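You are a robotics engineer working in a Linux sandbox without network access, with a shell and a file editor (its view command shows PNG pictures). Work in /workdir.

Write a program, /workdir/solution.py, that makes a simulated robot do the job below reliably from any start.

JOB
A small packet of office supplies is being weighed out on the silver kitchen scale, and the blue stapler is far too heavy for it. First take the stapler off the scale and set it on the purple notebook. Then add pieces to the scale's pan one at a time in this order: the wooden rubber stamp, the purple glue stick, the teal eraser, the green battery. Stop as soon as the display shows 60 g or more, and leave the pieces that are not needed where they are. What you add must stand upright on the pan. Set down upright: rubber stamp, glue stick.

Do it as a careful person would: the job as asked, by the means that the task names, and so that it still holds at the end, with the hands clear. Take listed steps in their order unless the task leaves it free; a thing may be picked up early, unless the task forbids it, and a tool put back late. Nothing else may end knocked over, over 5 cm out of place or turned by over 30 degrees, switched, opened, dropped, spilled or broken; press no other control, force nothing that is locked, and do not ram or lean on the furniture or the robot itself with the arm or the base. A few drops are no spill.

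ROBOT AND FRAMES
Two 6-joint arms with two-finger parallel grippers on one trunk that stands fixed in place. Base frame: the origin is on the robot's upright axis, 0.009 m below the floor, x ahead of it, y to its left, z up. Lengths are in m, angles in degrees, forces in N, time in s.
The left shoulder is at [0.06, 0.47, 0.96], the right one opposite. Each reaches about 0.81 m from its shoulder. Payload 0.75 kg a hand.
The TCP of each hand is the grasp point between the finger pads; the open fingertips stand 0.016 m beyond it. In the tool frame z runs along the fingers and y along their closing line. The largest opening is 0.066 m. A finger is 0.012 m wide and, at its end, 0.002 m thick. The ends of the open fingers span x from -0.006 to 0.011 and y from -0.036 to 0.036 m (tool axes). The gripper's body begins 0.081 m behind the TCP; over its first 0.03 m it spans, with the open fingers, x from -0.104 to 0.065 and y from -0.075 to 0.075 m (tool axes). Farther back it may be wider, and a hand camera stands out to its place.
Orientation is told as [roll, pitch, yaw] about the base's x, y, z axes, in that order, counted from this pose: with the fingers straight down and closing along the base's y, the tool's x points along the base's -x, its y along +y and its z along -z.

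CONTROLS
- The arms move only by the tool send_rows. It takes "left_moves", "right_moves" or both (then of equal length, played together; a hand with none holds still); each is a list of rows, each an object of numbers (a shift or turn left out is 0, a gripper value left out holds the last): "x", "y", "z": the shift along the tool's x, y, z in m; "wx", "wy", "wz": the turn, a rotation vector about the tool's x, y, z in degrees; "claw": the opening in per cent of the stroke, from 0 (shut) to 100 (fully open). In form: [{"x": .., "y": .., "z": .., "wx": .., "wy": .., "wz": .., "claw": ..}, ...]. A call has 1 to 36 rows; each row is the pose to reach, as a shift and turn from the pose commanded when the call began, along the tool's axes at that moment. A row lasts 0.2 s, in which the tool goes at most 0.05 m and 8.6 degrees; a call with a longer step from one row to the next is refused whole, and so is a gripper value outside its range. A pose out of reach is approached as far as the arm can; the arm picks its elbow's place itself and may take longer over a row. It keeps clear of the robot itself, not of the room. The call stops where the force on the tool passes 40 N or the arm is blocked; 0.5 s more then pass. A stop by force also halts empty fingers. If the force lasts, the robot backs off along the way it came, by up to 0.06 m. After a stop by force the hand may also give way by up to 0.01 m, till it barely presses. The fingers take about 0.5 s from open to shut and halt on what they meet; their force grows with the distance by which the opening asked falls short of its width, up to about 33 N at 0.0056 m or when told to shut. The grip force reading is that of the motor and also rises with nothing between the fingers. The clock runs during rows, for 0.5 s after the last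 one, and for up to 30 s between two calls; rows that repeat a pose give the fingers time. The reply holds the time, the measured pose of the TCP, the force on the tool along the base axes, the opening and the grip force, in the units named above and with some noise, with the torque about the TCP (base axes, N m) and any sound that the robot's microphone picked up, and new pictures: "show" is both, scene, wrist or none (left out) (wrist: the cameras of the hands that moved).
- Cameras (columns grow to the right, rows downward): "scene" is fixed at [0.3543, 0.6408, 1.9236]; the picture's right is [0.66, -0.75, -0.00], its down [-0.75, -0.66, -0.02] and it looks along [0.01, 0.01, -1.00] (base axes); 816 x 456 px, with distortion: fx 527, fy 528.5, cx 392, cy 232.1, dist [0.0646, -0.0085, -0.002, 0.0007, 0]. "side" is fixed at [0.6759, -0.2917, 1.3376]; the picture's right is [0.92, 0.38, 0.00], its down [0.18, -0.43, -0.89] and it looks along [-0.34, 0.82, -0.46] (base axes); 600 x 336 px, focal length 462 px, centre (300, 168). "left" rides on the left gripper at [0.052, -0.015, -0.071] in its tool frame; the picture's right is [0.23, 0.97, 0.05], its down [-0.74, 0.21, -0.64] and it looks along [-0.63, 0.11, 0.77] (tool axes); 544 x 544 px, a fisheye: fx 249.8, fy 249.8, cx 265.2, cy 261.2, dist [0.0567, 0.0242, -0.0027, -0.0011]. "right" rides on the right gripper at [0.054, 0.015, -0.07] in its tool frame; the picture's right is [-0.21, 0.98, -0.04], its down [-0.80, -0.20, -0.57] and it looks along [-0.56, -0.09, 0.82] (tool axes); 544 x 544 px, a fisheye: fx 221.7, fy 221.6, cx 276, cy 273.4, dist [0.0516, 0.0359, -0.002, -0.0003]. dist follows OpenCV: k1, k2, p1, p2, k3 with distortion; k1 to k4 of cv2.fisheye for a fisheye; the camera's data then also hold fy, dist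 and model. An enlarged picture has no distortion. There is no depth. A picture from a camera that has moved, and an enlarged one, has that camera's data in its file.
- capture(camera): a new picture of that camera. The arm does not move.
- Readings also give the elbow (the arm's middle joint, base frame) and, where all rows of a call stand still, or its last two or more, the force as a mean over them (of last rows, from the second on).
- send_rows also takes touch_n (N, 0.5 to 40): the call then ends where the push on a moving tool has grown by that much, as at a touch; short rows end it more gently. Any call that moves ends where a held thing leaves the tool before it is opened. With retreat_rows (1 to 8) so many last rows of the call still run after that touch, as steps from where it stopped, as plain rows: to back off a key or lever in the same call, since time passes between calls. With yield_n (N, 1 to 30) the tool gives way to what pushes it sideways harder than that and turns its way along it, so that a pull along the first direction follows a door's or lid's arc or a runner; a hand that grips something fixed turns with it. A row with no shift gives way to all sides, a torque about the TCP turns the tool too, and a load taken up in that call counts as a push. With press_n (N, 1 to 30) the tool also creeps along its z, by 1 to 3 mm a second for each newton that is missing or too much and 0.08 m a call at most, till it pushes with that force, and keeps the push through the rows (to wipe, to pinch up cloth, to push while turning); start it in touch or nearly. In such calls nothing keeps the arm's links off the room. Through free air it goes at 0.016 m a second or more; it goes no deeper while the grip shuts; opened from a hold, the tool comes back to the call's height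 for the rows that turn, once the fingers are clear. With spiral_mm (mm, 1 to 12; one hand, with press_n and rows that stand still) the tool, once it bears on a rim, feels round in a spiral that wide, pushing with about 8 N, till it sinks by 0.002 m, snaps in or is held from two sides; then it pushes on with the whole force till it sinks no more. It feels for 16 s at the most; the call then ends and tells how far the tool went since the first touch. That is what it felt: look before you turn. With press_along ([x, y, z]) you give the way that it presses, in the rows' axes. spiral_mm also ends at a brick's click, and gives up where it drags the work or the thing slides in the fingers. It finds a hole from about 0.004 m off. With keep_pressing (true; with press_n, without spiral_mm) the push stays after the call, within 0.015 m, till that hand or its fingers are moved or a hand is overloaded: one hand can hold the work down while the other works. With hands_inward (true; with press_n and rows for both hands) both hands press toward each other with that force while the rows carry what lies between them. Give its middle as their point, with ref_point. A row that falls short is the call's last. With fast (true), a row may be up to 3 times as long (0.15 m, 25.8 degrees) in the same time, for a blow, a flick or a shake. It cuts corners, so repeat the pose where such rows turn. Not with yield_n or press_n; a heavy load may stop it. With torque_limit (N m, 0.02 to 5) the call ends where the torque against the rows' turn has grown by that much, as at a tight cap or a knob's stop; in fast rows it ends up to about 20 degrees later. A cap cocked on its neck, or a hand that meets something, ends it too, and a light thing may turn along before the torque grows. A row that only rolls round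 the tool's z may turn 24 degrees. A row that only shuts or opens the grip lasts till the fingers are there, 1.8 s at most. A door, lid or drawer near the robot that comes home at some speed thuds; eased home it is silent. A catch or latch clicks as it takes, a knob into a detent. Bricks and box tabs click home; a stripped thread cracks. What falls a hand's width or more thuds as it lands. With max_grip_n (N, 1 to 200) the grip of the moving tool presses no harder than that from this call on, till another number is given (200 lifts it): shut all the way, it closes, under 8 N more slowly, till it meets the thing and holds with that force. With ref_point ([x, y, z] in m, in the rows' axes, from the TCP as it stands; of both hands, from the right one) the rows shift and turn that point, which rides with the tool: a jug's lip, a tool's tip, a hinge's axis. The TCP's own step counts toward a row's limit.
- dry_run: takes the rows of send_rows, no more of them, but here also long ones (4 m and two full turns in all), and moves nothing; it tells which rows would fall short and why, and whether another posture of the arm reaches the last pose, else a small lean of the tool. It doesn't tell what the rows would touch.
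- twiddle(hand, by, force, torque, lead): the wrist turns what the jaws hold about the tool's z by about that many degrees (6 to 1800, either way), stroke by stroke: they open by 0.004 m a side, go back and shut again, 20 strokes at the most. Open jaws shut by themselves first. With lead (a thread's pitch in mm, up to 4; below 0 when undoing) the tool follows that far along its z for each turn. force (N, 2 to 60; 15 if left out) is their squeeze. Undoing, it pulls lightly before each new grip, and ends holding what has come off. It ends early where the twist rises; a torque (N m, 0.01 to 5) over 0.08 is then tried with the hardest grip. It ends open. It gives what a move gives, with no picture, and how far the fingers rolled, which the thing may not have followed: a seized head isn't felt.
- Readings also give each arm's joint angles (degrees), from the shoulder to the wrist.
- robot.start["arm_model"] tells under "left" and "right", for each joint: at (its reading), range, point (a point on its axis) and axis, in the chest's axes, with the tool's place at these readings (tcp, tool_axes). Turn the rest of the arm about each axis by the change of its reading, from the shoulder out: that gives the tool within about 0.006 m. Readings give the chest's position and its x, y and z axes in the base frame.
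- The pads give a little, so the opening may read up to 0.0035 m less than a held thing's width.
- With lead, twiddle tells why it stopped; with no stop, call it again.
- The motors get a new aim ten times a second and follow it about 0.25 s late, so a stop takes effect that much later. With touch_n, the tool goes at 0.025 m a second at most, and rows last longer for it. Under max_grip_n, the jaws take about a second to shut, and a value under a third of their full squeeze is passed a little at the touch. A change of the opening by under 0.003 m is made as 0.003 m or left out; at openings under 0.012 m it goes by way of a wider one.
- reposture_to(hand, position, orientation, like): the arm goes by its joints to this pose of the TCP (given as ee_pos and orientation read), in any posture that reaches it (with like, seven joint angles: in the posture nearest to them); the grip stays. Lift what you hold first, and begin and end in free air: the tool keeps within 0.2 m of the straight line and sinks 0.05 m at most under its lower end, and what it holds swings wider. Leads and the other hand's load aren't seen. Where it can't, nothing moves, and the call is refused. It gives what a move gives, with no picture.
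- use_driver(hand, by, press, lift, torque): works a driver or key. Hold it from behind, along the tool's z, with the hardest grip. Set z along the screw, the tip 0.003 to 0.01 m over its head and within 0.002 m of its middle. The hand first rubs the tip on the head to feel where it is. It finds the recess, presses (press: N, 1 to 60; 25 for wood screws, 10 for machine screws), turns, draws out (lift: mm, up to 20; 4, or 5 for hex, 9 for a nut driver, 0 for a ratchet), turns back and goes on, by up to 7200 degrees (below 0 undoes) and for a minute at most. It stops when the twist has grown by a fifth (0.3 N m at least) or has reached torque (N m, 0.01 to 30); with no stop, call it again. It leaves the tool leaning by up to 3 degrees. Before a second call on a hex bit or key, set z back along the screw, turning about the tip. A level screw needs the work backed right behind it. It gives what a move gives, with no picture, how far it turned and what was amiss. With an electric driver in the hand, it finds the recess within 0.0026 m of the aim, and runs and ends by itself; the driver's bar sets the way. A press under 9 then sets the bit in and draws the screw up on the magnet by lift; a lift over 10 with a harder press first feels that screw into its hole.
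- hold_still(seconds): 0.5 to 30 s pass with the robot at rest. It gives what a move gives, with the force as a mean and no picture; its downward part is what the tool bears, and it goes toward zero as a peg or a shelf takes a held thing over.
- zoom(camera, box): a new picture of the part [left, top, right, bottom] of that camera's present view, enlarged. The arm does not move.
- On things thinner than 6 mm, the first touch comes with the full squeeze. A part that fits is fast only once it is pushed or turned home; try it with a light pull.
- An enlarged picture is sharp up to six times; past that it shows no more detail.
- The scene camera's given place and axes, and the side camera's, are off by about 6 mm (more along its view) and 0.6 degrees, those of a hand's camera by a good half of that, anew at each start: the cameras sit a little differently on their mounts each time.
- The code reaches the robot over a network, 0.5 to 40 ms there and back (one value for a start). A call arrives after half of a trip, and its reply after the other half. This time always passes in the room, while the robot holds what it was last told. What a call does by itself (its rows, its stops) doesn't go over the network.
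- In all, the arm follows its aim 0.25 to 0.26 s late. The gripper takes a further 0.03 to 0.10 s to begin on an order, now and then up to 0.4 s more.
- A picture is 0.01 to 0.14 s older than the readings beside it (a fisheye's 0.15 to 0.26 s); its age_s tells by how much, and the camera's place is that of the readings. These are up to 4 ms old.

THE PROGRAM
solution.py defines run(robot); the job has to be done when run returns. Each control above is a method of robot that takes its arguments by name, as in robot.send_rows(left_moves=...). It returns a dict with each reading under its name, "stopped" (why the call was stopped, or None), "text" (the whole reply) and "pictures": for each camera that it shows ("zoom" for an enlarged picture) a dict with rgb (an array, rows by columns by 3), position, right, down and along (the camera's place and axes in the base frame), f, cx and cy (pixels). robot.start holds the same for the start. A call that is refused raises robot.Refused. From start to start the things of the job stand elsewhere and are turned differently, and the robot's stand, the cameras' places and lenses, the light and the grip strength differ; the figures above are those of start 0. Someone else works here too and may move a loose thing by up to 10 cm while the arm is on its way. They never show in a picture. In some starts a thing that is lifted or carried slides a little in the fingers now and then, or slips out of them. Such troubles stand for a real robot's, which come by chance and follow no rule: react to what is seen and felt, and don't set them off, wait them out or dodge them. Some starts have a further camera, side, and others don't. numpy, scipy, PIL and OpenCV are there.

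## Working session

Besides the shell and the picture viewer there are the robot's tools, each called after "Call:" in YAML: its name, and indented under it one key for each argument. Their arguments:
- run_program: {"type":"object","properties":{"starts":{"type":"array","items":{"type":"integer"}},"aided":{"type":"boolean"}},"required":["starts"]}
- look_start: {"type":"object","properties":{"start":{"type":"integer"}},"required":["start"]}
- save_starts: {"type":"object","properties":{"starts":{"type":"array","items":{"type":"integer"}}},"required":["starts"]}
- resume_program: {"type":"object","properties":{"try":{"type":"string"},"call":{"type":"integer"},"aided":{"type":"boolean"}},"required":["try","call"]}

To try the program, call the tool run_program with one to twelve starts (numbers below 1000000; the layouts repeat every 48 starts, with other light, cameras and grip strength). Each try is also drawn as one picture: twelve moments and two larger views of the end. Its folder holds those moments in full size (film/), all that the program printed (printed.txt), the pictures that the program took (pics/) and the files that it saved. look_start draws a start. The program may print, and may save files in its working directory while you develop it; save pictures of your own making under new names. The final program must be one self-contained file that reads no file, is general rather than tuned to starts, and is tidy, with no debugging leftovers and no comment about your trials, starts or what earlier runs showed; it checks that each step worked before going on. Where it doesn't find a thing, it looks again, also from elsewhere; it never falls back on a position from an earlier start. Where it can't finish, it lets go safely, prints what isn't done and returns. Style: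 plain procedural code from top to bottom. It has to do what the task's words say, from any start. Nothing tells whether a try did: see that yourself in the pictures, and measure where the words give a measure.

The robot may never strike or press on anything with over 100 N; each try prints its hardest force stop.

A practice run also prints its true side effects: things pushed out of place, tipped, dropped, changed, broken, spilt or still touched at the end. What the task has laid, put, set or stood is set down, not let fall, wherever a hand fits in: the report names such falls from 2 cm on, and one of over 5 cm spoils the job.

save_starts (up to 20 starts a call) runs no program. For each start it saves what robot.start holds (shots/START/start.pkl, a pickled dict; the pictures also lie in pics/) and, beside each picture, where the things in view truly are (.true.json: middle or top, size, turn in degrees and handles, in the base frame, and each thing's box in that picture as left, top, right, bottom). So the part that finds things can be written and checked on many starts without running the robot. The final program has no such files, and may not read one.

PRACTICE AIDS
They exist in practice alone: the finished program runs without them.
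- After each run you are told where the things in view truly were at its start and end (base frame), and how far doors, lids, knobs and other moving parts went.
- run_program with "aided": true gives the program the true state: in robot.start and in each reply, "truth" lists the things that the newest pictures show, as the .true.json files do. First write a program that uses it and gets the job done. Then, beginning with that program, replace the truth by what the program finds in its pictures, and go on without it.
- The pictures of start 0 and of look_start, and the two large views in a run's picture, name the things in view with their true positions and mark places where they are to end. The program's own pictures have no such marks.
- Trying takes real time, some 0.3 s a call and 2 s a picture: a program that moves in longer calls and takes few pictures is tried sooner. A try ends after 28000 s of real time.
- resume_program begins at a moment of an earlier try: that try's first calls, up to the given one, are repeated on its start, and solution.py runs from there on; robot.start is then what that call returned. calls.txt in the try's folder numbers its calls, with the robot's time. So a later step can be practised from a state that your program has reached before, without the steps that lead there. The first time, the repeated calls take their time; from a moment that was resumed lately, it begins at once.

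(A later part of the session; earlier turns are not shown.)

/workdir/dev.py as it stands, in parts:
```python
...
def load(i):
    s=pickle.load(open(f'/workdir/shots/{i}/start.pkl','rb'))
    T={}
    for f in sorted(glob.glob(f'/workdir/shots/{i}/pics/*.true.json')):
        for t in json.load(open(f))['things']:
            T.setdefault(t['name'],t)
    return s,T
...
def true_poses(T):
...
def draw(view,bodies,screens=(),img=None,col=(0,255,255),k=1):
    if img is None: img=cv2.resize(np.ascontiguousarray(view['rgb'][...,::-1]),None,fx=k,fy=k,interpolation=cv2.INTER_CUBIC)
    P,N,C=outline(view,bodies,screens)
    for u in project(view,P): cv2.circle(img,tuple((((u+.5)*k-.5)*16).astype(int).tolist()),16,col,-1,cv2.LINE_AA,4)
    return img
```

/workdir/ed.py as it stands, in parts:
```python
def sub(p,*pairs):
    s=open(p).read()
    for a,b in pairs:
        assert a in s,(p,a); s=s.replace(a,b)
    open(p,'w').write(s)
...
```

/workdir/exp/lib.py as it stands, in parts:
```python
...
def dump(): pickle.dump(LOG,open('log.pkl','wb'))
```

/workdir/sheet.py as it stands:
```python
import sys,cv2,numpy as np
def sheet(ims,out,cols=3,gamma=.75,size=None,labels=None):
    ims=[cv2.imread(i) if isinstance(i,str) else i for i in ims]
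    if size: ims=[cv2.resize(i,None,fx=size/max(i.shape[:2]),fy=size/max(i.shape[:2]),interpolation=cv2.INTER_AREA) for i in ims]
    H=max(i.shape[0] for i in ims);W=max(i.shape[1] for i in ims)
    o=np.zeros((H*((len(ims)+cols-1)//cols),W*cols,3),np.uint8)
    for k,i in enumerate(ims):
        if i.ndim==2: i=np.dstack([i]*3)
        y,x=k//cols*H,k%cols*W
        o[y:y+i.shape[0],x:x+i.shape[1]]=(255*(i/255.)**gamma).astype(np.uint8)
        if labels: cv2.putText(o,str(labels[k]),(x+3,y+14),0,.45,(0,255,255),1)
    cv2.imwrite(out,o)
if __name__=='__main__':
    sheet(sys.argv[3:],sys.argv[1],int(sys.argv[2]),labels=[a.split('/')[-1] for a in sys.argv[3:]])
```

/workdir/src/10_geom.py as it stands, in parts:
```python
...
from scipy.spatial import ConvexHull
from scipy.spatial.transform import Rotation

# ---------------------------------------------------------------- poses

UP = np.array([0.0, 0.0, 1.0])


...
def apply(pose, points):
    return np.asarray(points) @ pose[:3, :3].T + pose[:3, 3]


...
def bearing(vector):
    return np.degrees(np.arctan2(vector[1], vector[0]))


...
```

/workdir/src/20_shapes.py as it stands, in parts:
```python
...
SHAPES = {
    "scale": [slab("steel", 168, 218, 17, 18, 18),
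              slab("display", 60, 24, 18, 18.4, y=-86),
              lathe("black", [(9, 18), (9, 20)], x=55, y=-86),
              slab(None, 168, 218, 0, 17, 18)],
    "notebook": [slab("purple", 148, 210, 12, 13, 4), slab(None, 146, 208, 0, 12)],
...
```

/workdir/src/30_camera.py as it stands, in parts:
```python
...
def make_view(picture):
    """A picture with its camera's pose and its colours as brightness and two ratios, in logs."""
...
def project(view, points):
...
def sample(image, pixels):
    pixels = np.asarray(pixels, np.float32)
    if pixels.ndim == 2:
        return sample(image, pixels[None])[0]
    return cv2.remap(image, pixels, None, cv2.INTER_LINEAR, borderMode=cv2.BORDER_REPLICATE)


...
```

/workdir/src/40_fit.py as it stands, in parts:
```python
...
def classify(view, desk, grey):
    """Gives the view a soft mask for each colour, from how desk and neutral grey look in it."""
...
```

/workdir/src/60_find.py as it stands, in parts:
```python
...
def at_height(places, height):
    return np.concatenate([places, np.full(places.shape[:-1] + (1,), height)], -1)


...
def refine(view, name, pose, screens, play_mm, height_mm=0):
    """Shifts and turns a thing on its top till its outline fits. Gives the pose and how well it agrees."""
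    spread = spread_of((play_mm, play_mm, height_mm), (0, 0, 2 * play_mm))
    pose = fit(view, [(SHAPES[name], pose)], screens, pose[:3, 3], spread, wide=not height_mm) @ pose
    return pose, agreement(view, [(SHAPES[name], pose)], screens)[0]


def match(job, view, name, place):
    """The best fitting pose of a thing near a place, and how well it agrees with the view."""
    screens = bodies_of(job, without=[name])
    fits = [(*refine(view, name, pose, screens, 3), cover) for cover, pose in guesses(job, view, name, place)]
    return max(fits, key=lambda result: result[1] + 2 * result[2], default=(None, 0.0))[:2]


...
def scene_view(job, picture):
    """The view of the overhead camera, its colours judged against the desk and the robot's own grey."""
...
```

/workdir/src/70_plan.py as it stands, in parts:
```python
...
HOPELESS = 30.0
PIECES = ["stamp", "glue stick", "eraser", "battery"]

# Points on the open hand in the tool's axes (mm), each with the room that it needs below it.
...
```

```bash
cd /workdir && cat exp/e3.py dev.py ed.py trace.py; ls tmp runs
```

```text
import pickle
LOG=[]
NAMES={'kitchen scale':'scale','notebook':'notebook','stapler':'stapler','rubber stamp':'stamp','glue stick':'glue stick','eraser':'eraser','battery':'battery'}
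class Spy:
    def __init__(s,r): s.r=r; s.start=r.start; s.Refused=r.Refused; s.tag=''
    def __getattr__(s,n):
        def f(**k):
            r=getattr(s.r,n)(**k); LOG.append((s.tag,n,k,r))
            if r.get('stopped'): print('STOP',s.tag,r['stopped'])
            return r
        return f
def level_under(job,name,now): return job['level']
def upd(job,r):
    for t in r['truth']:
        if t['name'] in NAMES:
            n=NAMES[t['name']]; P=shift(*t['centre'][:2],t['foot_top_z'][0])@turn('z',t['yaw'])
            if n=='battery': P=shift(*t['centre'])@turn('z',t['yaw'])@turn('x',90)@shift(z=-.025)
            job['things'][n]=P
        if t['name']=='hole punch':
            c=cells_of(np.array(t['centre'])); cv2.circle(job['clutter'],(int(c[1]),int(c[0])),14,.085,-1)
def park(job):
    job['robot'].tag='park'
    far=job['things']['stapler'][1,3]>.25 and job['things']['scale'][1,3]>.25
    for h,w in (('left',-80 if far else 35),('right',-35)):
        g=shift(*SHOULDERS[h])@turn('z',w)@hand_pose((.24,0,.1))
        if np.linalg.norm(difference(job[h]['pose'],g)[:3])>.02: swing(job,h,g)
def zoom(job,cam,X,half,tag):
    R=job['robot']; R.tag=tag
    if cam not in R.start['pictures']: return
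    v=make_view(R.start['pictures'][cam]); u=project(v,X); s=v['f']/np.linalg.norm(X-v['position']); H,W=v['rgb'].shape[:2]
    b=[int(max(0,u[0]-half*s)),int(max(0,u[1]-half*s)),int(min(W,u[0]+half*s)),int(min(H,u[1]+half*s))]
    try: return R.zoom(camera=cam,box=b)
    except R.Refused as e: print('refused',tag,e)
def survey(job,k):
    R=job['robot']; park(job); R.tag='scene %d'%k; upd(job,R.capture(camera='scene'))
    zoom(job,'scene',apply(job['things']['scale'],[0,-.086,.018]),.04,'display %d'%k)
    for n,h in (('scale',.15),('notebook',.15))+((('stamp',.07),('glue stick',.08)) if k==0 else ()):
        zoom(job,'scene',job['things'][n][:3,3]+[0,0,.02],h,'zoom %s %d'%(n,k))
def look(job,h,tag):
    R=job['robot']; R.tag=tag; r=R.capture(camera=h); r['pose']=job[h]['pose']; r['opening']=job[h]['opening']; r['hand']=h; return r
def run(robot):
    R=Spy(robot); LOG.append(('start','start',{},robot.start))
    job={'robot':R,'things':{},'clutter':np.zeros(PLAN_SIZE),'eye':robot.start['pictures']['scene']['position'],'left':{},'right':{}}
    note(job,robot.start)
    for h in SHOULDERS: job[h].update(aim=hand_pose(job[h]['pose'][:3,3]+[0,0,.005]),sense=np.array([0,1,.6,0,0,0]),load=0)
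    upd(job,robot.start); job['things'].setdefault('scale',job['things']['stapler']@shift(y=-.018,z=-.018)); job['level']=job['things']['scale'][2,3]
    try:
      k=0; survey(job,k)
      for n,sup in (('stapler','notebook'),('stamp','scale'),('glue stick','scale')):
        for attempt in range(3):
            b=plan(job,n,sup)
            if not b: print('noplan',n); break
            h=b['hand']; P=job['things'][n]; up={'stapler':.045,'stamp':.05,'glue stick':.06}[n]
            R.tag='swing '+n; swing(job,h,shift(z=up+.05)@b['take']); look(job,h,'over '+n)
            move(job,h,[shift(z=up)@b['take']],.012); r=look(job,h,'hover '+n); upd(job,r)
            if np.linalg.norm((P-job['things'][n])[:3,3])>.005: print('moved',n); continue
            move(job,h,[b['take']],.008); look(job,h,'at '+n)
            grip(job,h,0); look(job,h,'gripped '+n); o=job[h]['opening']
            job[h]['load']=.21 if n=='stapler' else .03
            z=max(b['take'][2,3],b['put'][2,3])+.03
            move(job,h,[shift(z=z-b['take'][2,3])@b['take']],.008,.004); look(job,h,'lifted '+n)
            move(job,h,[shift(z=z-b['put'][2,3])@b['put']],.015); look(job,h,'carried '+n); o2=job[h]['opening']
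            move(job,h,[shift(z=.008)@b['put']],.005); look(job,h,'low '+n)
            zs=[job[h]['pose'][2,3]]
            for j in range(6):
                g=b['put'].copy(); g[2,3]=zs[-1]-.004; glide(job,h,[g],.003); zs.append(job[h]['pose'][2,3])
                if zs[-2]-zs[-1]<.0015: break
            look(job,h,'down '+n); job[h]['load']=0
            grip(job,h,FULL_OPENING); look(job,h,'open '+n)
            print(n,h,b['on'],o,o2,((np.array(zs+[job[h]['pose'][2,3]])-b['put'][2,3])*1000).round(1))
            move(job,h,[shift(z=up+.01)@job[h]['pose']],.01,.006); look(job,h,'left '+n)
            k+=1; survey(job,k)
            if b['on']==sup: break
    finally: pickle.dump(LOG,open('log.pkl','wb'))
import pickle, json, glob, numpy as np
def load(i):
    s=pickle.load(open(f'/workdir/shots/{i}/start.pkl','rb'))
    T={}
    for f in sorted(glob.glob(f'/workdir/shots/{i}/pics/*.true.json')):
        for t in json.load(open(f))['things']:
            T.setdefault(t['name'],t)
    return s,T
import cv2
from sheet import sheet
np.set_printoptions(precision=3,suppress=True,linewidth=200)
for _f in sorted(glob.glob('/workdir/src/*.py')): exec(compile(open(_f).read(),_f,'exec'))
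NAMES={'kitchen scale':'scale','notebook':'notebook','stapler':'stapler','rubber stamp':'stamp','glue stick':'glue stick','eraser':'eraser','battery':'battery'}
def true_poses(T):
    out={}
    for k,n in NAMES.items():
        if k not in T: continue
        t=T[k]; P=shift(*t['centre'][:2],t['foot_top_z'][0])@turn('z',t['yaw'])
        if n=='battery': P=shift(*t['centre'])@turn('z',t['yaw'])@turn('x',90)@shift(z=-.025)
        if n=='notebook': P=P@shift(x=.0035)
        out[n]=P
    if 'scale' not in out and 'stapler' in out: out['scale']=out['stapler']@shift(y=-.018,z=-.018)
    return out
def draw(view,bodies,screens=(),img=None,col=(0,255,255),k=1):
    if img is None: img=cv2.resize(np.ascontiguousarray(view['rgb'][...,::-1]),None,fx=k,fy=k,interpolation=cv2.INTER_CUBIC)
    P,N,C=outline(view,bodies,screens)
    for u in project(view,P): cv2.circle(img,tuple((((u+.5)*k-.5)*16).astype(int).tolist()),16,col,-1,cv2.LINE_AA,4)
    return img
def sub(p,*pairs):
    s=open(p).read()
    for a,b in pairs:
        assert a in s,(p,a); s=s.replace(a,b)
    open(p,'w').write(s)
def put(p,name,text):
    import re
    s=open(p).read(); a=s.index('def '+name+'('); m=re.search(r'\n\n\n(?=\S)|\n*\Z',s[a:]); s=s[:a]+text.strip('\n')+'\n\n\n'+s[a+m.end():]
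    open(p,'w').write(s)
from dev import *
import sys
L=pickle.load(open(sys.argv[1]+'/log.pkl','rb')); a,b=int(sys.argv[2]),int(sys.argv[3])
for i,(tag,n,k,r) in enumerate(L):
    if not a<=i<b: continue
    if n=='send_rows':
        h='left' if 'left_moves' in k else 'right'; m=k[h+'_moves']
        print(i,tag[:14],h[0],'t%.0f'%r['clock'],len(m),np.round([m[-1][c]*(1000 if len(c)==1 else 1) for c in ROW_KEYS]).astype(int),np.array(r[h+'_ee_pos']),np.round(r[h+'_joint angles']).astype(int)[[0,1,3,4,5,6]],'F%.0f'%np.linalg.norm(r[h+'_contact_force']),r[h+'_opening'],(r['stopped'] or '')[:60])
runs:
004_start1
005_start5
006_start1
006_start10
006_start2
006_start4
006_start7
006_start8
007_start0
007_start1
007_start12
007_start16
007_start2
007_start3
007_start4
007_start5
007_start6
007_start7
007_start8
007_start9

tmp:
D.pkl
a.png
b.png
c.png
coltest.py
findtest.py
keep.pkl
looktest.py
m0.png
m1.png
m2.png
o1
plantest.py
reach.py
shapefit.py
```

```bash
cd /workdir && cat tmp/findtest.py tmp/looktest.py tmp/plantest.py sheet.py; cat shots/0/pics/000_scene.true.json | head -c 2500
```

```text
from dev import *
import time,sys
ims=[];lab=[]
for s in (0,1,2,3,4,5,6,7,8,9,12,16):
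    L=pickle.load(open(f'runs/007_start{s}/log.pkl','rb')); D={t:r for t,n,k,r in L if n in('capture','zoom')}
    P=true_poses({t['name']:t for t in D['scene 0']['truth']}|load(s)[1])
    job={'level':.75,'things':{}}; v=scene_view(job,D['scene 0']['pictures']['scene']); out=[]; t0=time.time()
    for n in SHAPES:
        best=(None,0,-1,v)
        for j,pl in enumerate(likely_places(job,v,n)):
            z=v; tag='zoom %s 0'%{'stapler':'scale'}.get(n,n)
            if tag in D and np.linalg.norm(pl[:2]-P[n][:2,3])<.06: z=make_view(D[tag]['pictures']['zoom']); classify(z,v['desk'],v['grey'])
            p,sc=match(job,z,n,pl)
            if n=='scale' and p is not None: p,sc=refine(z,n,p,[],10,20)
            if sc>best[1]: best=(p,sc,j,z)
            if sc>.7: break
        p,sc,j,z=best
        if p is None: out.append(n+' none'); continue
        job['things'][n]=p
        if n=='scale': job['level']=p[2,3]; M=P['scale']@inverse(p)
        if s in(0,1,9) and n in('scale','notebook','glue stick','stamp'): ims.append(draw(z,[(SHAPES[n],p)])[:,180:636])
        d=difference(P[n],M@p) if n in P and n!='battery' else np.zeros(6)
        out.append('%s %.2f #%d %s %.0f'%(n[:5],sc,j,(d[:2]*1000).round().astype(int),np.degrees(d[5]) if n not in('glue stick',) else tilt(p)))
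    print(s,'dz %.0f'%(1000*(job['level']-P['scale'][2,3])),' | '.join(out),'%.0fs'%(time.time()-t0))
sheet(ims,'tmp/a.png',4,size=400)
from dev import *
import sys,time
class Fake:
    def capture(s,camera): return s.r
ims=[];lab=[];KEEP=[]
show=sys.argv[2].split(',') if len(sys.argv)>2 else []
for s in eval(sys.argv[1]):
    L=pickle.load(open(f'runs/007_start{s}/log.pkl','rb')); D={t:r for t,n,k,r in L if n in('capture','zoom')}
    P=true_poses({t['name']:t for t in D['scene 0']['truth']}|load(s)[1]); P.pop('battery',0); P.pop('eraser',0)
    job={'level':P['scale'][2,3],'things':P,'robot':Fake()}; v=job['scene']=scene_view(job,D['scene 0']['pictures']['scene'])
    job['bare']=(sample(v['masks']['desk'],project(v,at_height(PLAN,job['level'])))>.5)&WORKSPACE
    for h in SHOULDERS: job[h]={'offset':np.eye(4),'twist':np.eye(4),'holds':None}
    for t,n,k,r in L:
        if n!='capture' or 'hand' not in r: continue
        h=r['hand']; arm=job[h]; arm.update(pose=r['pose'],opening=r['opening']); job['robot'].r=r; stage,name=t.split(' ',1)
        if stage in('low','left'): continue
        if stage=='gripped':
            if r['opening']<.005: break
            arm['holds']=name; arm['held']=inverse(true_pose(arm))@P[name]
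        if stage=='open': P[name]=true_pose(arm|{'pose':last})@arm['held']; arm['holds']=None; P[name]=shift(*P[name][:2,3],level_under(job,name,P[name]))@turn('z',bearing(P[name][:,0]))
        if arm['holds'] and r['opening']<.005: break
        last=r['pose']
        v=look(job,h,*{'over':(8,3),'carried':(4,2)}.get(stage,(2,1))); ex=''
        if arm['holds']:
            old=arm['held']; a=refit_held(job,h,v)
            Q=true_pose(arm)@arm['held']; d=difference(old,arm['held']); ex='held %.2f d%s %s tilt %.1f gap %.1f'%(a,(d[:3]*1000).round(),np.degrees(d[3:]).round(),tilt(Q),1000*(Q[2,3]-level_under(job,name,Q)))
        elif stage!='x':
            Q,a=refine(v,name,P[name],hand_bodies(arm),2); ex='thing %.2f %s'%(a,((Q-P[name])[:2,3]*1000).round())
            if a>.45 and stage in('hover','at'): KEEP.append((name,r['pictures'][h],v['pose'],v['desk'],v['grey'],Q,r['opening'],true_pose(arm)))
        A=agreement(v,bodies_of(job,[arm['holds']]),hand_bodies(arm))
        if len(sys.argv)>3 and stage in sys.argv[3].split(','): print(s,t[:13],'%.2f/%d'%A,(arm['offset'][:3,3]*1000).round(),np.degrees(difference(np.eye(4),arm['twist'])[3:]).round(1),ex)
        if stage in show or t in show: ims.append(draw(v,hand_bodies(arm),img=draw(v,bodies_of(job,[arm['holds']]),hand_bodies(arm)),col=(0,255,0))); lab.append(f'{s} {t} %.2f'%A[0])
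if ims: sheet(ims[:12],'tmp/a.png',4,size=420,labels=lab)
pickle.dump(KEEP,open('tmp/keep.pkl','wb'))
from dev import *
import time
def level_under(job,name,now): return job['level']
import dev; dev.level_under=level_under
for i in range(48):
    s,T=load(i); P=true_poses(T)
    job={'things':P,'level':P['scale'][2,3],'clutter':np.zeros(PLAN_SIZE),'eye':s['pictures']['scene']['position']}
    if 'hole punch' in T:
        c=cells_of(np.array(T['hole punch']['centre'])); cv2.circle(job['clutter'],(int(c[1]),int(c[0])),14,.085,-1)
    out=[];t=time.time()
    for n,sup in (('stapler','notebook'),('stamp','scale'),('glue stick','scale')):
        if n not in P or sup not in P: out.append('?'); continue
        for k in range(3):
            b=plan(job,n,sup)
            if b is None: out.append('NONE'); break
            P[n]=b['put']@inverse(b['take'])@P[n]; G=inverse(P[n])@b['put']
            r=[np.linalg.norm(wrist_of(b['hand'],b[k])) for k in('take','put')]
            out.append('%s %s>%s c%.1f l%.0f %s r%.2f/%.2f %s'%(n[:5],b['hand'][0],b['on'][:2],b['cost'],180-tilt(b['take']),'a%.0f'%np.degrees(np.arcsin(G[1,1])) if n=='stapler' else '',*r,(apply(inverse(P[sup]),P[n][:3,3])[:2]*1000).round().astype(int)))
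            if b['on']==sup: break
    print(i,' | '.join(out),'%.0fs'%(time.time()-t))
import sys,cv2,numpy as np
def sheet(ims,out,cols=3,gamma=.75,size=None,labels=None):
    ims=[cv2.imread(i) if isinstance(i,str) else i for i in ims]
    if size: ims=[cv2.resize(i,None,fx=size/max(i.shape[:2]),fy=size/max(i.shape[:2]),interpolation=cv2.INTER_AREA) for i in ims]
    H=max(i.shape[0] for i in ims);W=max(i.shape[1] for i in ims)
    o=np.zeros((H*((len(ims)+cols-1)//cols),W*cols,3),np.uint8)
    for k,i in enumerate(ims):
        if i.ndim==2: i=np.dstack([i]*3)
        y,x=k//cols*H,k%cols*W
        o[y:y+i.shape[0],x:x+i.shape[1]]=(255*(i/255.)**gamma).astype(np.uint8)
        if labels: cv2.putText(o,str(labels[k]),(x+3,y+14),0,.45,(0,255,255),1)
    cv2.imwrite(out,o)
if __name__=='__main__':
    sheet(sys.argv[3:],sys.argv[1],int(sys.argv[2]),labels=[a.split('/')[-1] for a in sys.argv[3:]])
{"time_s": 0.0, "things": [{"name": "stapler", "centre": [0.546, 0.789, 0.793], "size": [0.038, 0.15, 0.032], "yaw": -48.0, "tilt": 0, "foot_top_z": [0.777, 0.809], "box": [394, 92, 413, 163]}, {"name": "notebook", "centre": [0.321, 0.919, 0.765], "size": [0.155, 0.21, 0.013], "yaw": 43.0, "tilt": 0, "foot_top_z": [0.759, 0.772], "box": [240, 130, 340, 205]}, {"name": "rubber stamp", "centre": [0.27, 0.659, 0.798], "size": [0.062, 0.032, 0.078], "yaw": 178.0, "tilt": 0, "foot_top_z": [0.759, 0.837], "handles": [[0.27, 0.659, 0.82]], "box": [350, 250, 379, 279]}, {"name": "kitchen scale pan", "top": [0.546, 0.789, 0.777], "size": [0.146, 0.14], "yaw": -48.0}, {"name": "glue stick", "centre": [0.541, 0.597, 0.807], "size": [0.025, 0.024, 0.097], "yaw": 84.0, "tilt": 0, "foot_top_z": [0.759, 0.856], "box": [462, 179, 481, 196]}, {"name": "eraser", "centre": [0.441, 0.603, 0.765],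 "size": [0.062, 0.022, 0.012], "yaw": -53.0, "tilt": 0, "foot_top_z": [0.759, 0.77], "box": [421, 216, 450, 228]}, {"name": "kitchen scale tare button", "centre": [0.506, 0.679, 0.778], "handles": [[0.506, 0.679, 0.779]], "moves": "slides", "axis": [0.0, 0.0, -1.0], "now": -0.0, "shut_open": [0.0, 0.002], "box": [425, 172, 434, 180]}, {"name": "punch lever", "centre": [0.716, 0.55, 0.824], "handles": [[0.73, 0.578, 0.84]], "moves": "turns", "axis": [-0.9, 0.44, 0.0], "pivot": [0.696, 0.508, 0.8], "now": -0.0, "shut_open": [0.0, 30.0], "box": [520, 108, 574, 170]}, {"name": "stapler arm", "centre": [0.541, 0.785, 0.816], "handles": [[0.513, 0.759, 0.833]], "moves": "turns", "axis": [0.67, -0.74, 0.0], "pivot": [0.592, 0.831, 0.801], "now": -0.0, "shut_open": [0.0, 6.0], "box": [395, 91, 412, 158]}, {"name": "kitchen scale", "centre": [0.533, 0.777, 0.768], "size": [0.17, 0.22, 0.018], "yaw": -48.0, "tilt": 0, "foot_top_z": [0.759, 0.777], "box": [363, 85, 444, 188]}, {"name": "hole punch", "centre": [0.712, 0.542, 0.782], "size": [0.116, 0.104, 0.047], "yaw": -26.0, "tilt": 0, "foot_top_z": [0.759, 0.806], "box": [505, 128, 575, 178]}]}
```

View /workdir/start0/pics/000_scene.png

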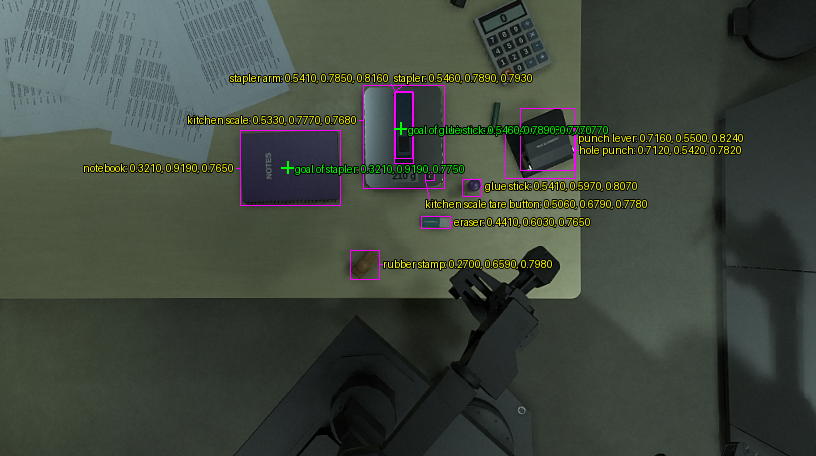

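```bash
cd /workdir && cat > tmp/gluetest.py <<'E'
from dev import *
ims=[];lab=[]
for s in (0,1,2,3,4,5,6,7,8,9,12,16):
    L=pickle.load(open(f'runs/007_start{s}/log.pkl','rb')); D={t:r for t,n,k,r in L if n in('capture','zoom')}
    P=true_poses({t['name']:t for t in D['scene 0']['truth']}|load(s)[1])
    job={'level':P['scale'][2,3],'things':{}}; v=scene_view(job,D['scene 0']['pictures']['scene'])
    z=make_view(D['zoom glue stick 0']['pictures']['zoom']); classify(z,v['desk'],v['grey'])
    p,sc=match(job,z,'glue stick',P['glue stick'][:3,3]+[0,0,.078])
    u=project(z,apply(p,[0,0,.05])).astype(int); H,W=z['rgb'].shape[:2]
    c=lambda im: cv2.getRectSubPix(np.ascontiguousarray(im),(200,200),tuple(u.astype(float)))
    ims+=[c(z['rgb'][...,::-1]),c(draw(z,[(SHAPES['glue stick'],p)],img=np.dstack([z['masks'][k]*200 for k in('purple','white','purple')]).astype(np.uint8)))]; lab+=[s,'%.2f'%sc]
sheet(ims,'tmp/a.png',6,labels=lab)
E
python -c "exec(open('tmp/gluetest.py').read())"
```

```text
(no output)
```

View /workdir/tmp/a.png

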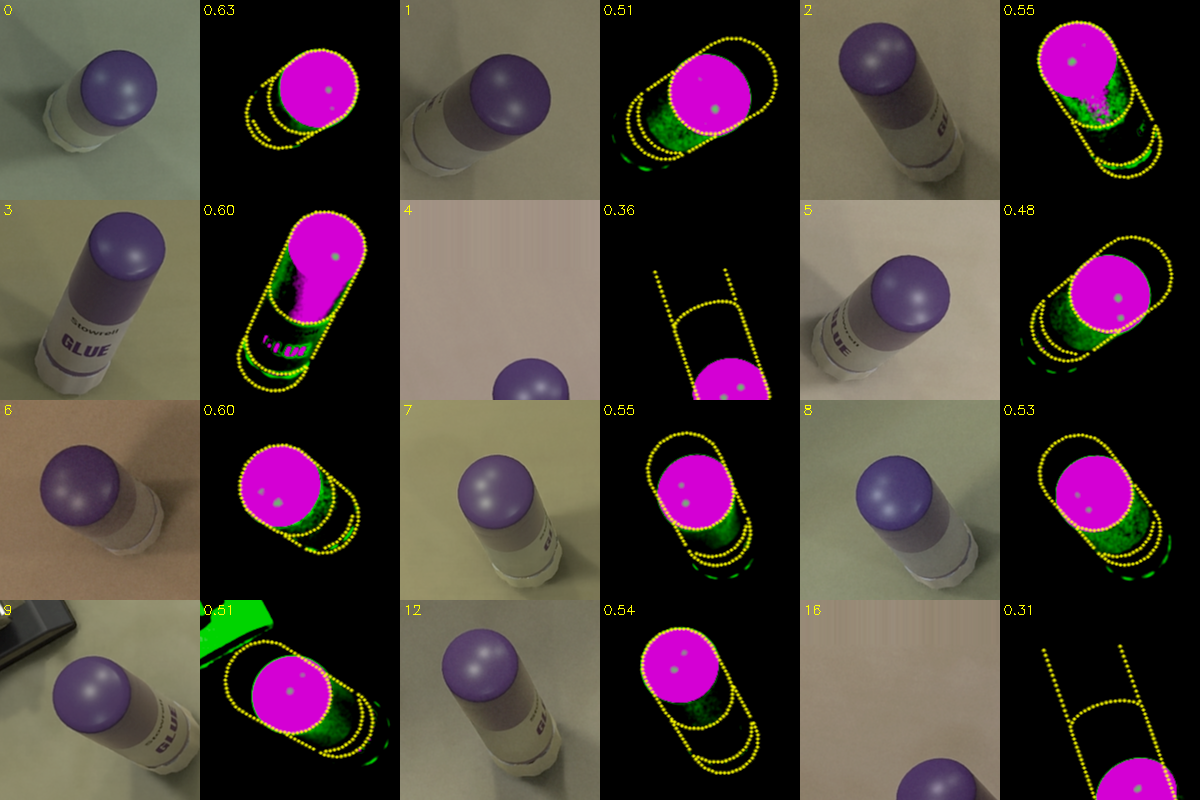

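```bash
cd /workdir && cat > tmp/gluecol.py <<'E'
from dev import *
for s in (0,1,2,3,4,5,6,7,8,9,12,16):
    L=pickle.load(open(f'runs/007_start{s}/log.pkl','rb')); D={t:r for t,n,k,r in L if n in('capture','zoom')}
    P=true_poses({t['name']:t for t in D['scene 0']['truth']}|load(s)[1])
    job={'level':P['scale'][2,3],'things':{}}; v=scene_view(job,D['scene 0']['pictures']['scene'])
    z=make_view(D['zoom glue stick 0']['pictures']['zoom']); classify(z,v['desk'],v['grey'])
    c=z['colours']-z['grey']; m=cv2.GaussianBlur(np.float32((c[...,2]>.2)*z['masks']['purple']),(0,0),25); r,q=np.unravel_index(m.argmax(),m.shape)
    ray=z['pose'][:3,:3]@[(q-z['cx'])/z['f'],(r-z['cy'])/z['f'],1]; eye=z['pose'][:3,3]; top=eye+ray*(job['level']+.094-eye[2])/ray[2]
    a0=np.radians(bearing(eye-top)); out=[]
    for dz,rr,da in ((0,.005,0),(-.018,.012,0),(-.018,.012,1.1),(-.018,.012,-1.1),(-.045,.012,0),(-.05,.03,1.57)):
        x=sample(cv2.GaussianBlur(c,(0,0),1.),project(z,(top+[rr*np.cos(a0+da),rr*np.sin(a0+da),dz])[None]))[0]; x[0]+=z['grey'][0]-z['desk'][0]; out.append('%5.2f %5.2f %5.2f'%tuple(x))
    print('%2d'%s,' |'.join(out),(z['desk']-z['grey'])[1:].round(2))
E
python -c "exec(open('tmp/gluecol.py').read())"
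```

```text
 0 -0.53  0.28  0.56 |-0.54  0.11 -0.14 |-0.27  0.13 -0.06 |-0.43  0.09 -0.14 |-0.30  0.06 -0.26 | 0.04  0.04 -0.19 [ 0.03 -0.21]
 1 -0.87  0.29  0.48 |-1.03  0.17 -0.03 |-0.72  0.14 -0.05 |-0.81  0.11 -0.18 |-0.54  0.07 -0.24 |-0.20  0.07 -0.27 [ 0.07 -0.27]
 2 -0.64  0.28  0.53 |-1.06  0.16  0.09 |-0.55  0.11 -0.17 |-0.58  0.11 -0.15 |-0.49  0.04 -0.18 | 0.07  0.06 -0.22 [ 0.06 -0.27]
 3 -0.47  0.23  0.50 |-0.86  0.21  0.13 |-0.38  0.17  0.05 |-0.60  0.14 -0.07 |-0.23  0.09 -0.21 | 0.05  0.05 -0.42 [ 0.04 -0.4 ]
 4 -0.62  0.26  0.47 |-1.09  0.20 -0.02 |-0.61  0.13 -0.20 |-0.67  0.12 -0.20 |-0.48  0.06 -0.30 | 0.13  0.12 -0.18 [ 0.13 -0.21]
 5 -0.73  0.27  0.50 |-0.92  0.12 -0.10 |-0.57  0.14 -0.06 |-0.61  0.09 -0.17 |-0.53  0.05 -0.27 | 0.08  0.07 -0.23 [ 0.06 -0.23]
 6 -0.57  0.22  0.45 |-0.69  0.12 -0.12 |-0.50  0.12 -0.15 |-0.41  0.13 -0.13 |-0.38  0.07 -0.22 |-0.27  0.13 -0.29 [ 0.13 -0.3 ]
 7 -0.37  0.28  0.53 |-0.57  0.14 -0.09 |-0.31  0.11 -0.21 |-0.26  0.12 -0.15 |-0.24  0.06 -0.23 | 0.08  0.09 -0.28 [ 0.09 -0.29]
 8 -0.38  0.24  0.52 |-0.61  0.17 -0.04 |-0.34  0.13 -0.16 |-0.30  0.14 -0.09 |-0.21  0.08 -0.22 | 0.03  0.05 -0.37 [ 0.05 -0.37]
 9 -0.59  0.28  0.56 |-0.82  0.16 -0.08 |-0.41  0.14 -0.10 |-0.45  0.12 -0.18 |-0.45  0.08 -0.29 | 0.10  0.04 -0.22 [ 0.04 -0.27]
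12 -0.49  0.28  0.52 |-0.82  0.18 -0.05 |-0.49  0.11 -0.21 |-0.51  0.10 -0.22 |-0.33  0.06 -0.28 |-0.10  0.06 -0.18 [ 0.05 -0.2 ]
16 -0.46  0.24  0.43 |-0.99  0.24  0.08 |-0.51  0.14 -0.20 |-0.61  0.17 -0.13 |-0.35  0.09 -0.27 | 0.10  0.08 -0.28 [ 0.07 -0.3 ]
```

```bash
cd /workdir && cat > tmp/disp.py <<'E'
from dev import *
ims=[];lab=[];K=[]
for s in (0,1,2,3,4,5,6,7,8,9,12,16):
    L=pickle.load(open(f'runs/007_start{s}/log.pkl','rb')); D={t:r for t,n,k,r in L if n in('capture','zoom')}
    P=true_poses({t['name']:t for t in D['scene 0']['truth']}|load(s)[1])
    for k in range(6):
        if 'display %d'%k not in D: continue
        job={'level':.75,'things':{}}; v=scene_view(job,D['scene %d'%k]['pictures']['scene'])
        z=make_view(D['zoom scale %d'%k]['pictures']['zoom']); classify(z,v['desk'],v['grey'])
        p,sc=match(job,z,'scale',P['scale'][:3,3]+[0,0,.018]); p,sc=refine(z,'scale',p,[],10,20)
        d=make_view(D['display %d'%k]['pictures']['zoom']); K.append((s,k,D['display %d'%k]['pictures']['zoom'],p,sc))
        g=np.moveaxis(np.mgrid[-.072:-.1:56j,-.032:.032:128j][::-1],0,-1)
        ims.append(sample(d['rgb'],project(d,apply(p,at_height(g,.0184))))[...,::-1]); lab.append(f'{s}')
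pickle.dump(K,open('tmp/disp.pkl','wb')); print([round(k[-1],2) for k in K])
sheet(ims,'tmp/a.png',8,gamma=.6,labels=lab)
E
python -c "exec(open('tmp/disp.py').read())"
```

```text
[0.98, 0.97, 0.98, 0.97, 0.9, 0.89, 0.89, 0.87, 0.89, 0.94, 0.93, 0.94, 0.92, 0.97, 0.99, 0.99, 0.99, 1.0, 0.99, 0.98, 0.99, 0.97, 0.99, 1.0, 0.99, 0.95, 0.88, 0.88, 0.87, 0.97, 0.98, 0.98, 0.98, 0.97, 0.97, 0.97, 0.98, 0.96, 0.95, 0.95, 0.95, 0.95, 0.95, 0.8, 0.91, 0.9, 0.96, 0.96, 0.96, 0.96, 0.95]
```

View /workdir/tmp/a.png

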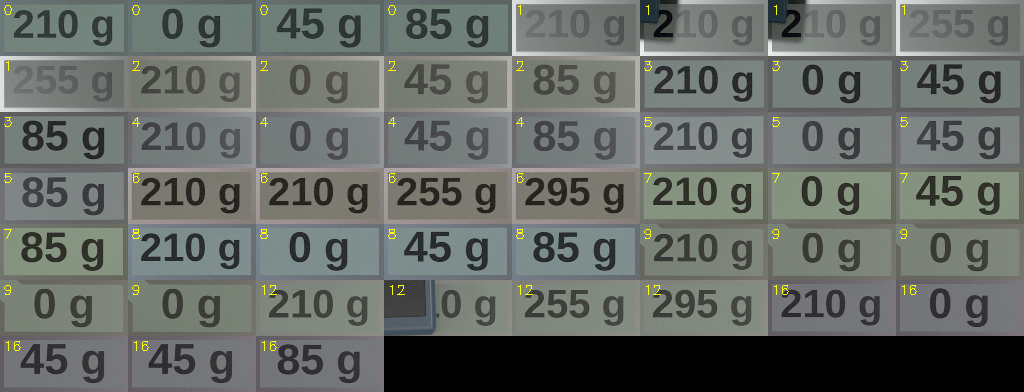

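```bash
cd /workdir && cat > src/85_display.py <<'E'
# ---------------------------------------------------------------- reading the display

# Each sign as pen strokes through points (column, row) of a 10 x 10 grid.
SIGNS = {"0": "40 11 04 05 18 49 59 88 95 94 81 50 40",
         "1": "11 50 59, 19 99",
         "2": "02 11 40 60 81 92 84 26 08 09 99",
         "3": "02 11 40 60 81 92 83 64 44, 64 85 97 88 59 39 18 07",
         "4": "79 70 60 06 07 96 97 06",
         "5": "80 10 04 43 63 84 96 88 59 39 18 07",
         "6": "82 71 50 21 04 06 18 49 69 88 96 84 63 43 05",
         "7": "00 90 81 45 39",
         "8": "44 13 02 11 40 50 81 92 83 54 15 07 18 49 59 88 97 85 44",
         "9": "07 18 49 78 95 93 81 50 30 11 03 14 35 55 93",
         "g": "90 97 88 59 39 18, 92 50 30 11 03 15 36 56 94"}


def lettering(grams):
    """How the display draws a weight, at two pixels to the mm."""
    digits, ink = str(grams), np.zeros((46, 106), np.uint8)
    places = [(digit, 24 * (index - len(digits) / 2) - 7.5, -4.5) for index, digit in enumerate(digits)]
    for sign, x, y in places + [("g", 12 * len(digits) + 5, 4)]:
        for stroke in SIGNS[sign].split(","):
            points = (np.array([list(point) for point in stroke.split()], float) - 4.5) * (1.68, 2.8) + (x, y)
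            points = points * (0.94 if grams > 99 else 1) + (53, 24)
            cv2.polylines(ink, [np.rint(16 * points).astype(np.int32)], False, 255, 4, cv2.LINE_AA, 4)
    return ink.astype(np.float32)


def strokes_in(image):
    return cv2.GaussianBlur(image, (0, 0), 1.3) - cv2.GaussianBlur(image, (0, 0), 5)


def read_display(view, scale):
    """The grams that the display of the scale at this pose shows in a view, or None if that is not clear."""
    face = np.moveaxis(np.mgrid[-0.071:-0.101:60j, -0.03:0.03:120j][::-1], 0, -1)
    pixels = project(view, apply(scale, at_height(face, 0.0184)))
    dark = cv2.morphologyEx(sample(view["colours"][..., 0], pixels), cv2.MORPH_BLACKHAT, np.ones((13, 13)))
    scores = np.array([cv2.matchTemplate(strokes_in(dark), strokes_in(lettering(grams)), cv2.TM_CCOEFF_NORMED).max()
                       for grams in range(400)])
    clear = scores.max() > 0.6 and abs(scores[:ENOUGH].max() - scores[ENOUGH:].max()) > 0.015
    return int(scores.argmax()) if clear else None


E
python - <<'E'
from ed import *
sub('src/70_plan.py',('''PIECES = ["stamp", "glue stick", "eraser", "battery"]\n''',''))
sub('src/10_geom.py',('''Rotation

# ---''','''Rotation

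PIECES = ["stamp", "glue stick", "eraser", "battery"]
ENOUGH = 60

# ---'''))
from dev import *
import time
src=open('src/85_display.py').read().replace('return int(scores.argmax()) if clear else None','return scores,dark')
exec(src)
ims=[];o=[]
for s,k,pic,p,sc in pickle.load(open('tmp/disp.pkl','rb')):
    t=time.time(); S,dark=read_display(make_view(pic),p); b=np.argsort(-S)[:2]
    o.append('%d:%d %.2f (%d %.3f) m%.2f'%(s,b[0],S[b[0]],b[1],S[b[0]]-S[b[1]],abs(S[:60].max()-S[60:].max())))
    if s in(0,1): ims+=[(dark/dark.max()*255).astype(np.uint8),lettering(b[0]).astype(np.uint8)]
print(' | '.join(o),time.time()-t)
ims+=[lettering(g).astype(np.uint8) for g in(36,67,73,59,60,106)]
sheet([cv2.resize(i,None,fx=1.3,fy=1.3) for i in ims],'tmp/a.png',6,gamma=1)
E
```

```text
0:210 0.90 (216 0.034) m0.48 | 0:0 0.89 (6 0.075) m0.54 | 0:45 0.86 (48 0.072) m0.11 | 0:85 0.89 (35 0.026) m0.03 | 1:210 0.87 (216 0.041) m0.41 | 1:210 0.71 (216 0.008) m0.31 | 1:210 0.71 (219 0.008) m0.31 | 1:255 0.83 (285 0.032) m0.33 | 1:255 0.84 (355 0.035) m0.34 | 2:210 0.91 (216 0.033) m0.50 | 2:0 0.91 (6 0.089) m0.54 | 2:45 0.86 (48 0.070) m0.12 | 2:85 0.89 (35 0.033) m0.03 | 3:210 0.91 (216 0.034) m0.49 | 3:0 0.90 (6 0.073) m0.54 | 3:45 0.86 (48 0.061) m0.11 | 3:85 0.89 (35 0.027) m0.03 | 4:210 0.92 (216 0.042) m0.52 | 4:0 0.90 (6 0.094) m0.53 | 4:45 0.85 (48 0.082) m0.12 | 4:85 0.87 (35 0.033) m0.03 | 5:210 0.89 (219 0.047) m0.45 | 5:0 0.89 (6 0.073) m0.54 | 5:45 0.85 (48 0.067) m0.10 | 5:85 0.87 (35 0.026) m0.03 | 6:210 0.92 (216 0.038) m0.47 | 6:210 0.92 (216 0.039) m0.47 | 6:255 0.88 (285 0.036) m0.41 | 6:295 0.87 (205 0.018) m0.42 | 7:210 0.91 (216 0.040) m0.44 | 7:0 0.90 (6 0.083) m0.54 | 7:45 0.86 (48 0.074) m0.12 | 7:85 0.88 (35 0.028) m0.03 | 8:210 0.91 (216 0.041) m0.45 | 8:0 0.91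 (6 0.086) m0.55 | 8:45 0.86 (48 0.080) m0.12 | 8:85 0.88 (35 0.028) m0.03 | 9:210 0.89 (216 0.031) m0.47 | 9:0 0.90 (6 0.079) m0.52 | 9:0 0.90 (6 0.077) m0.52 | 9:0 0.90 (6 0.077) m0.52 | 9:0 0.90 (6 0.081) m0.53 | 12:210 0.91 (216 0.034) m0.47 | 12:140 0.69 (130 0.014) m0.25 | 12:255 0.89 (258 0.056) m0.43 | 12:295 0.89 (205 0.031) m0.44 | 16:210 0.92 (216 0.038) m0.49 | 16:0 0.90 (6 0.080) m0.54 | 16:45 0.84 (48 0.059) m0.11 | 16:45 0.85 (48 0.059) m0.12 | 16:85 0.89 (35 0.030) m0.03 0.2558019161224365
```

View /workdir/tmp/a.png

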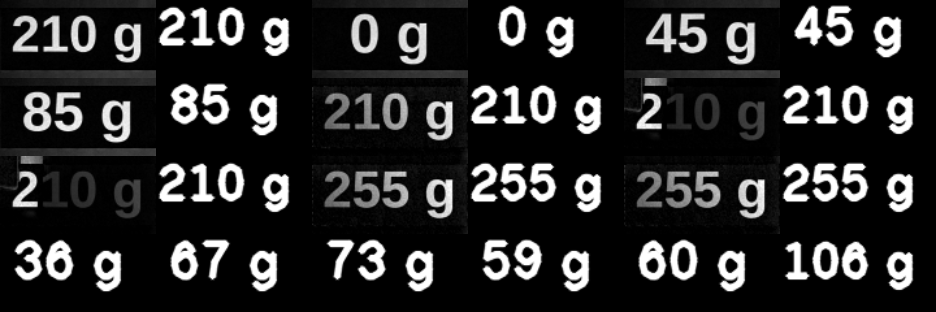

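```bash
cd /workdir && python - <<'E'
from dev import *
src=open('src/85_display.py').read().replace('return int(scores.argmax()) if clear else None','return scores,dark')
exec(src)
data=[]
for s,k,pic,p,sc in pickle.load(open('tmp/disp.pkl','rb')):
    S,dark=read_display(make_view(pic),p)
    if S.max()>.8: data.append((S.argmax(),strokes_in(dark)))
def let(grams,q):
    digits, ink = str(grams), np.zeros((46, 106), np.uint8)
    places = [(digit, q[0] * (index - len(digits) / 2) - q[1], -q[2]) for index, digit in enumerate(digits)]
    for sign, x, y in places + [("g", q[0]/2 * len(digits) + q[3], q[4])]:
        for stroke in SIGNS[sign].split(","):
            points = (np.array([list(point) for point in stroke.split()], float) - 4.5) * (q[5], q[6]) + (x, y)
            points = points * (q[7] if grams > 99 else 1) + (53, 24)
            cv2.polylines(ink, [np.rint(16 * points).astype(np.int32)], False, 255, int(q[8]), cv2.LINE_AA, 4)
    return ink.astype(np.float32)
def f(q):
    T={g:strokes_in(let(g,q)) for g in {g for g,_ in data}}
    return np.mean([cv2.matchTemplate(d,T[g],cv2.TM_CCOEFF_NORMED).max() for g,d in data])
q=np.array([24,7.5,4.5,5,4,1.68,2.8,.94,4]); st=[.5,.5,.5,.5,.5,.04,.05,.01,1]; b=f(q)
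for it in range(6):
    for i in range(9):
        for sg in(1,-1):
            r=q.copy(); r[i]+=sg*st[i]; v=f(r)
            if v>b: b,q=v,r
print(b,q)
# mean glyphs
ims=[]
for g in (85,45,295,210):
    d=[d for k,d in data if k==g][0]; t=let(g,q); m=cv2.matchTemplate(d,strokes_in(t),cv2.TM_CCOEFF_NORMED); r,c=np.unravel_index(m.argmax(),m.shape)
    d=d[r:r+46,c:c+106]; d=np.clip(d/d.max()*400,0,255)
    ims.append(cv2.resize(np.dstack([d,d,t]).astype(np.uint8),None,fx=5,fy=5))
sheet(ims,'tmp/a.png',2,gamma=1)
E
```

```text
0.9168865 [24.    8.    4.    4.5   4.    1.76  2.95  0.92  4.  ]
```

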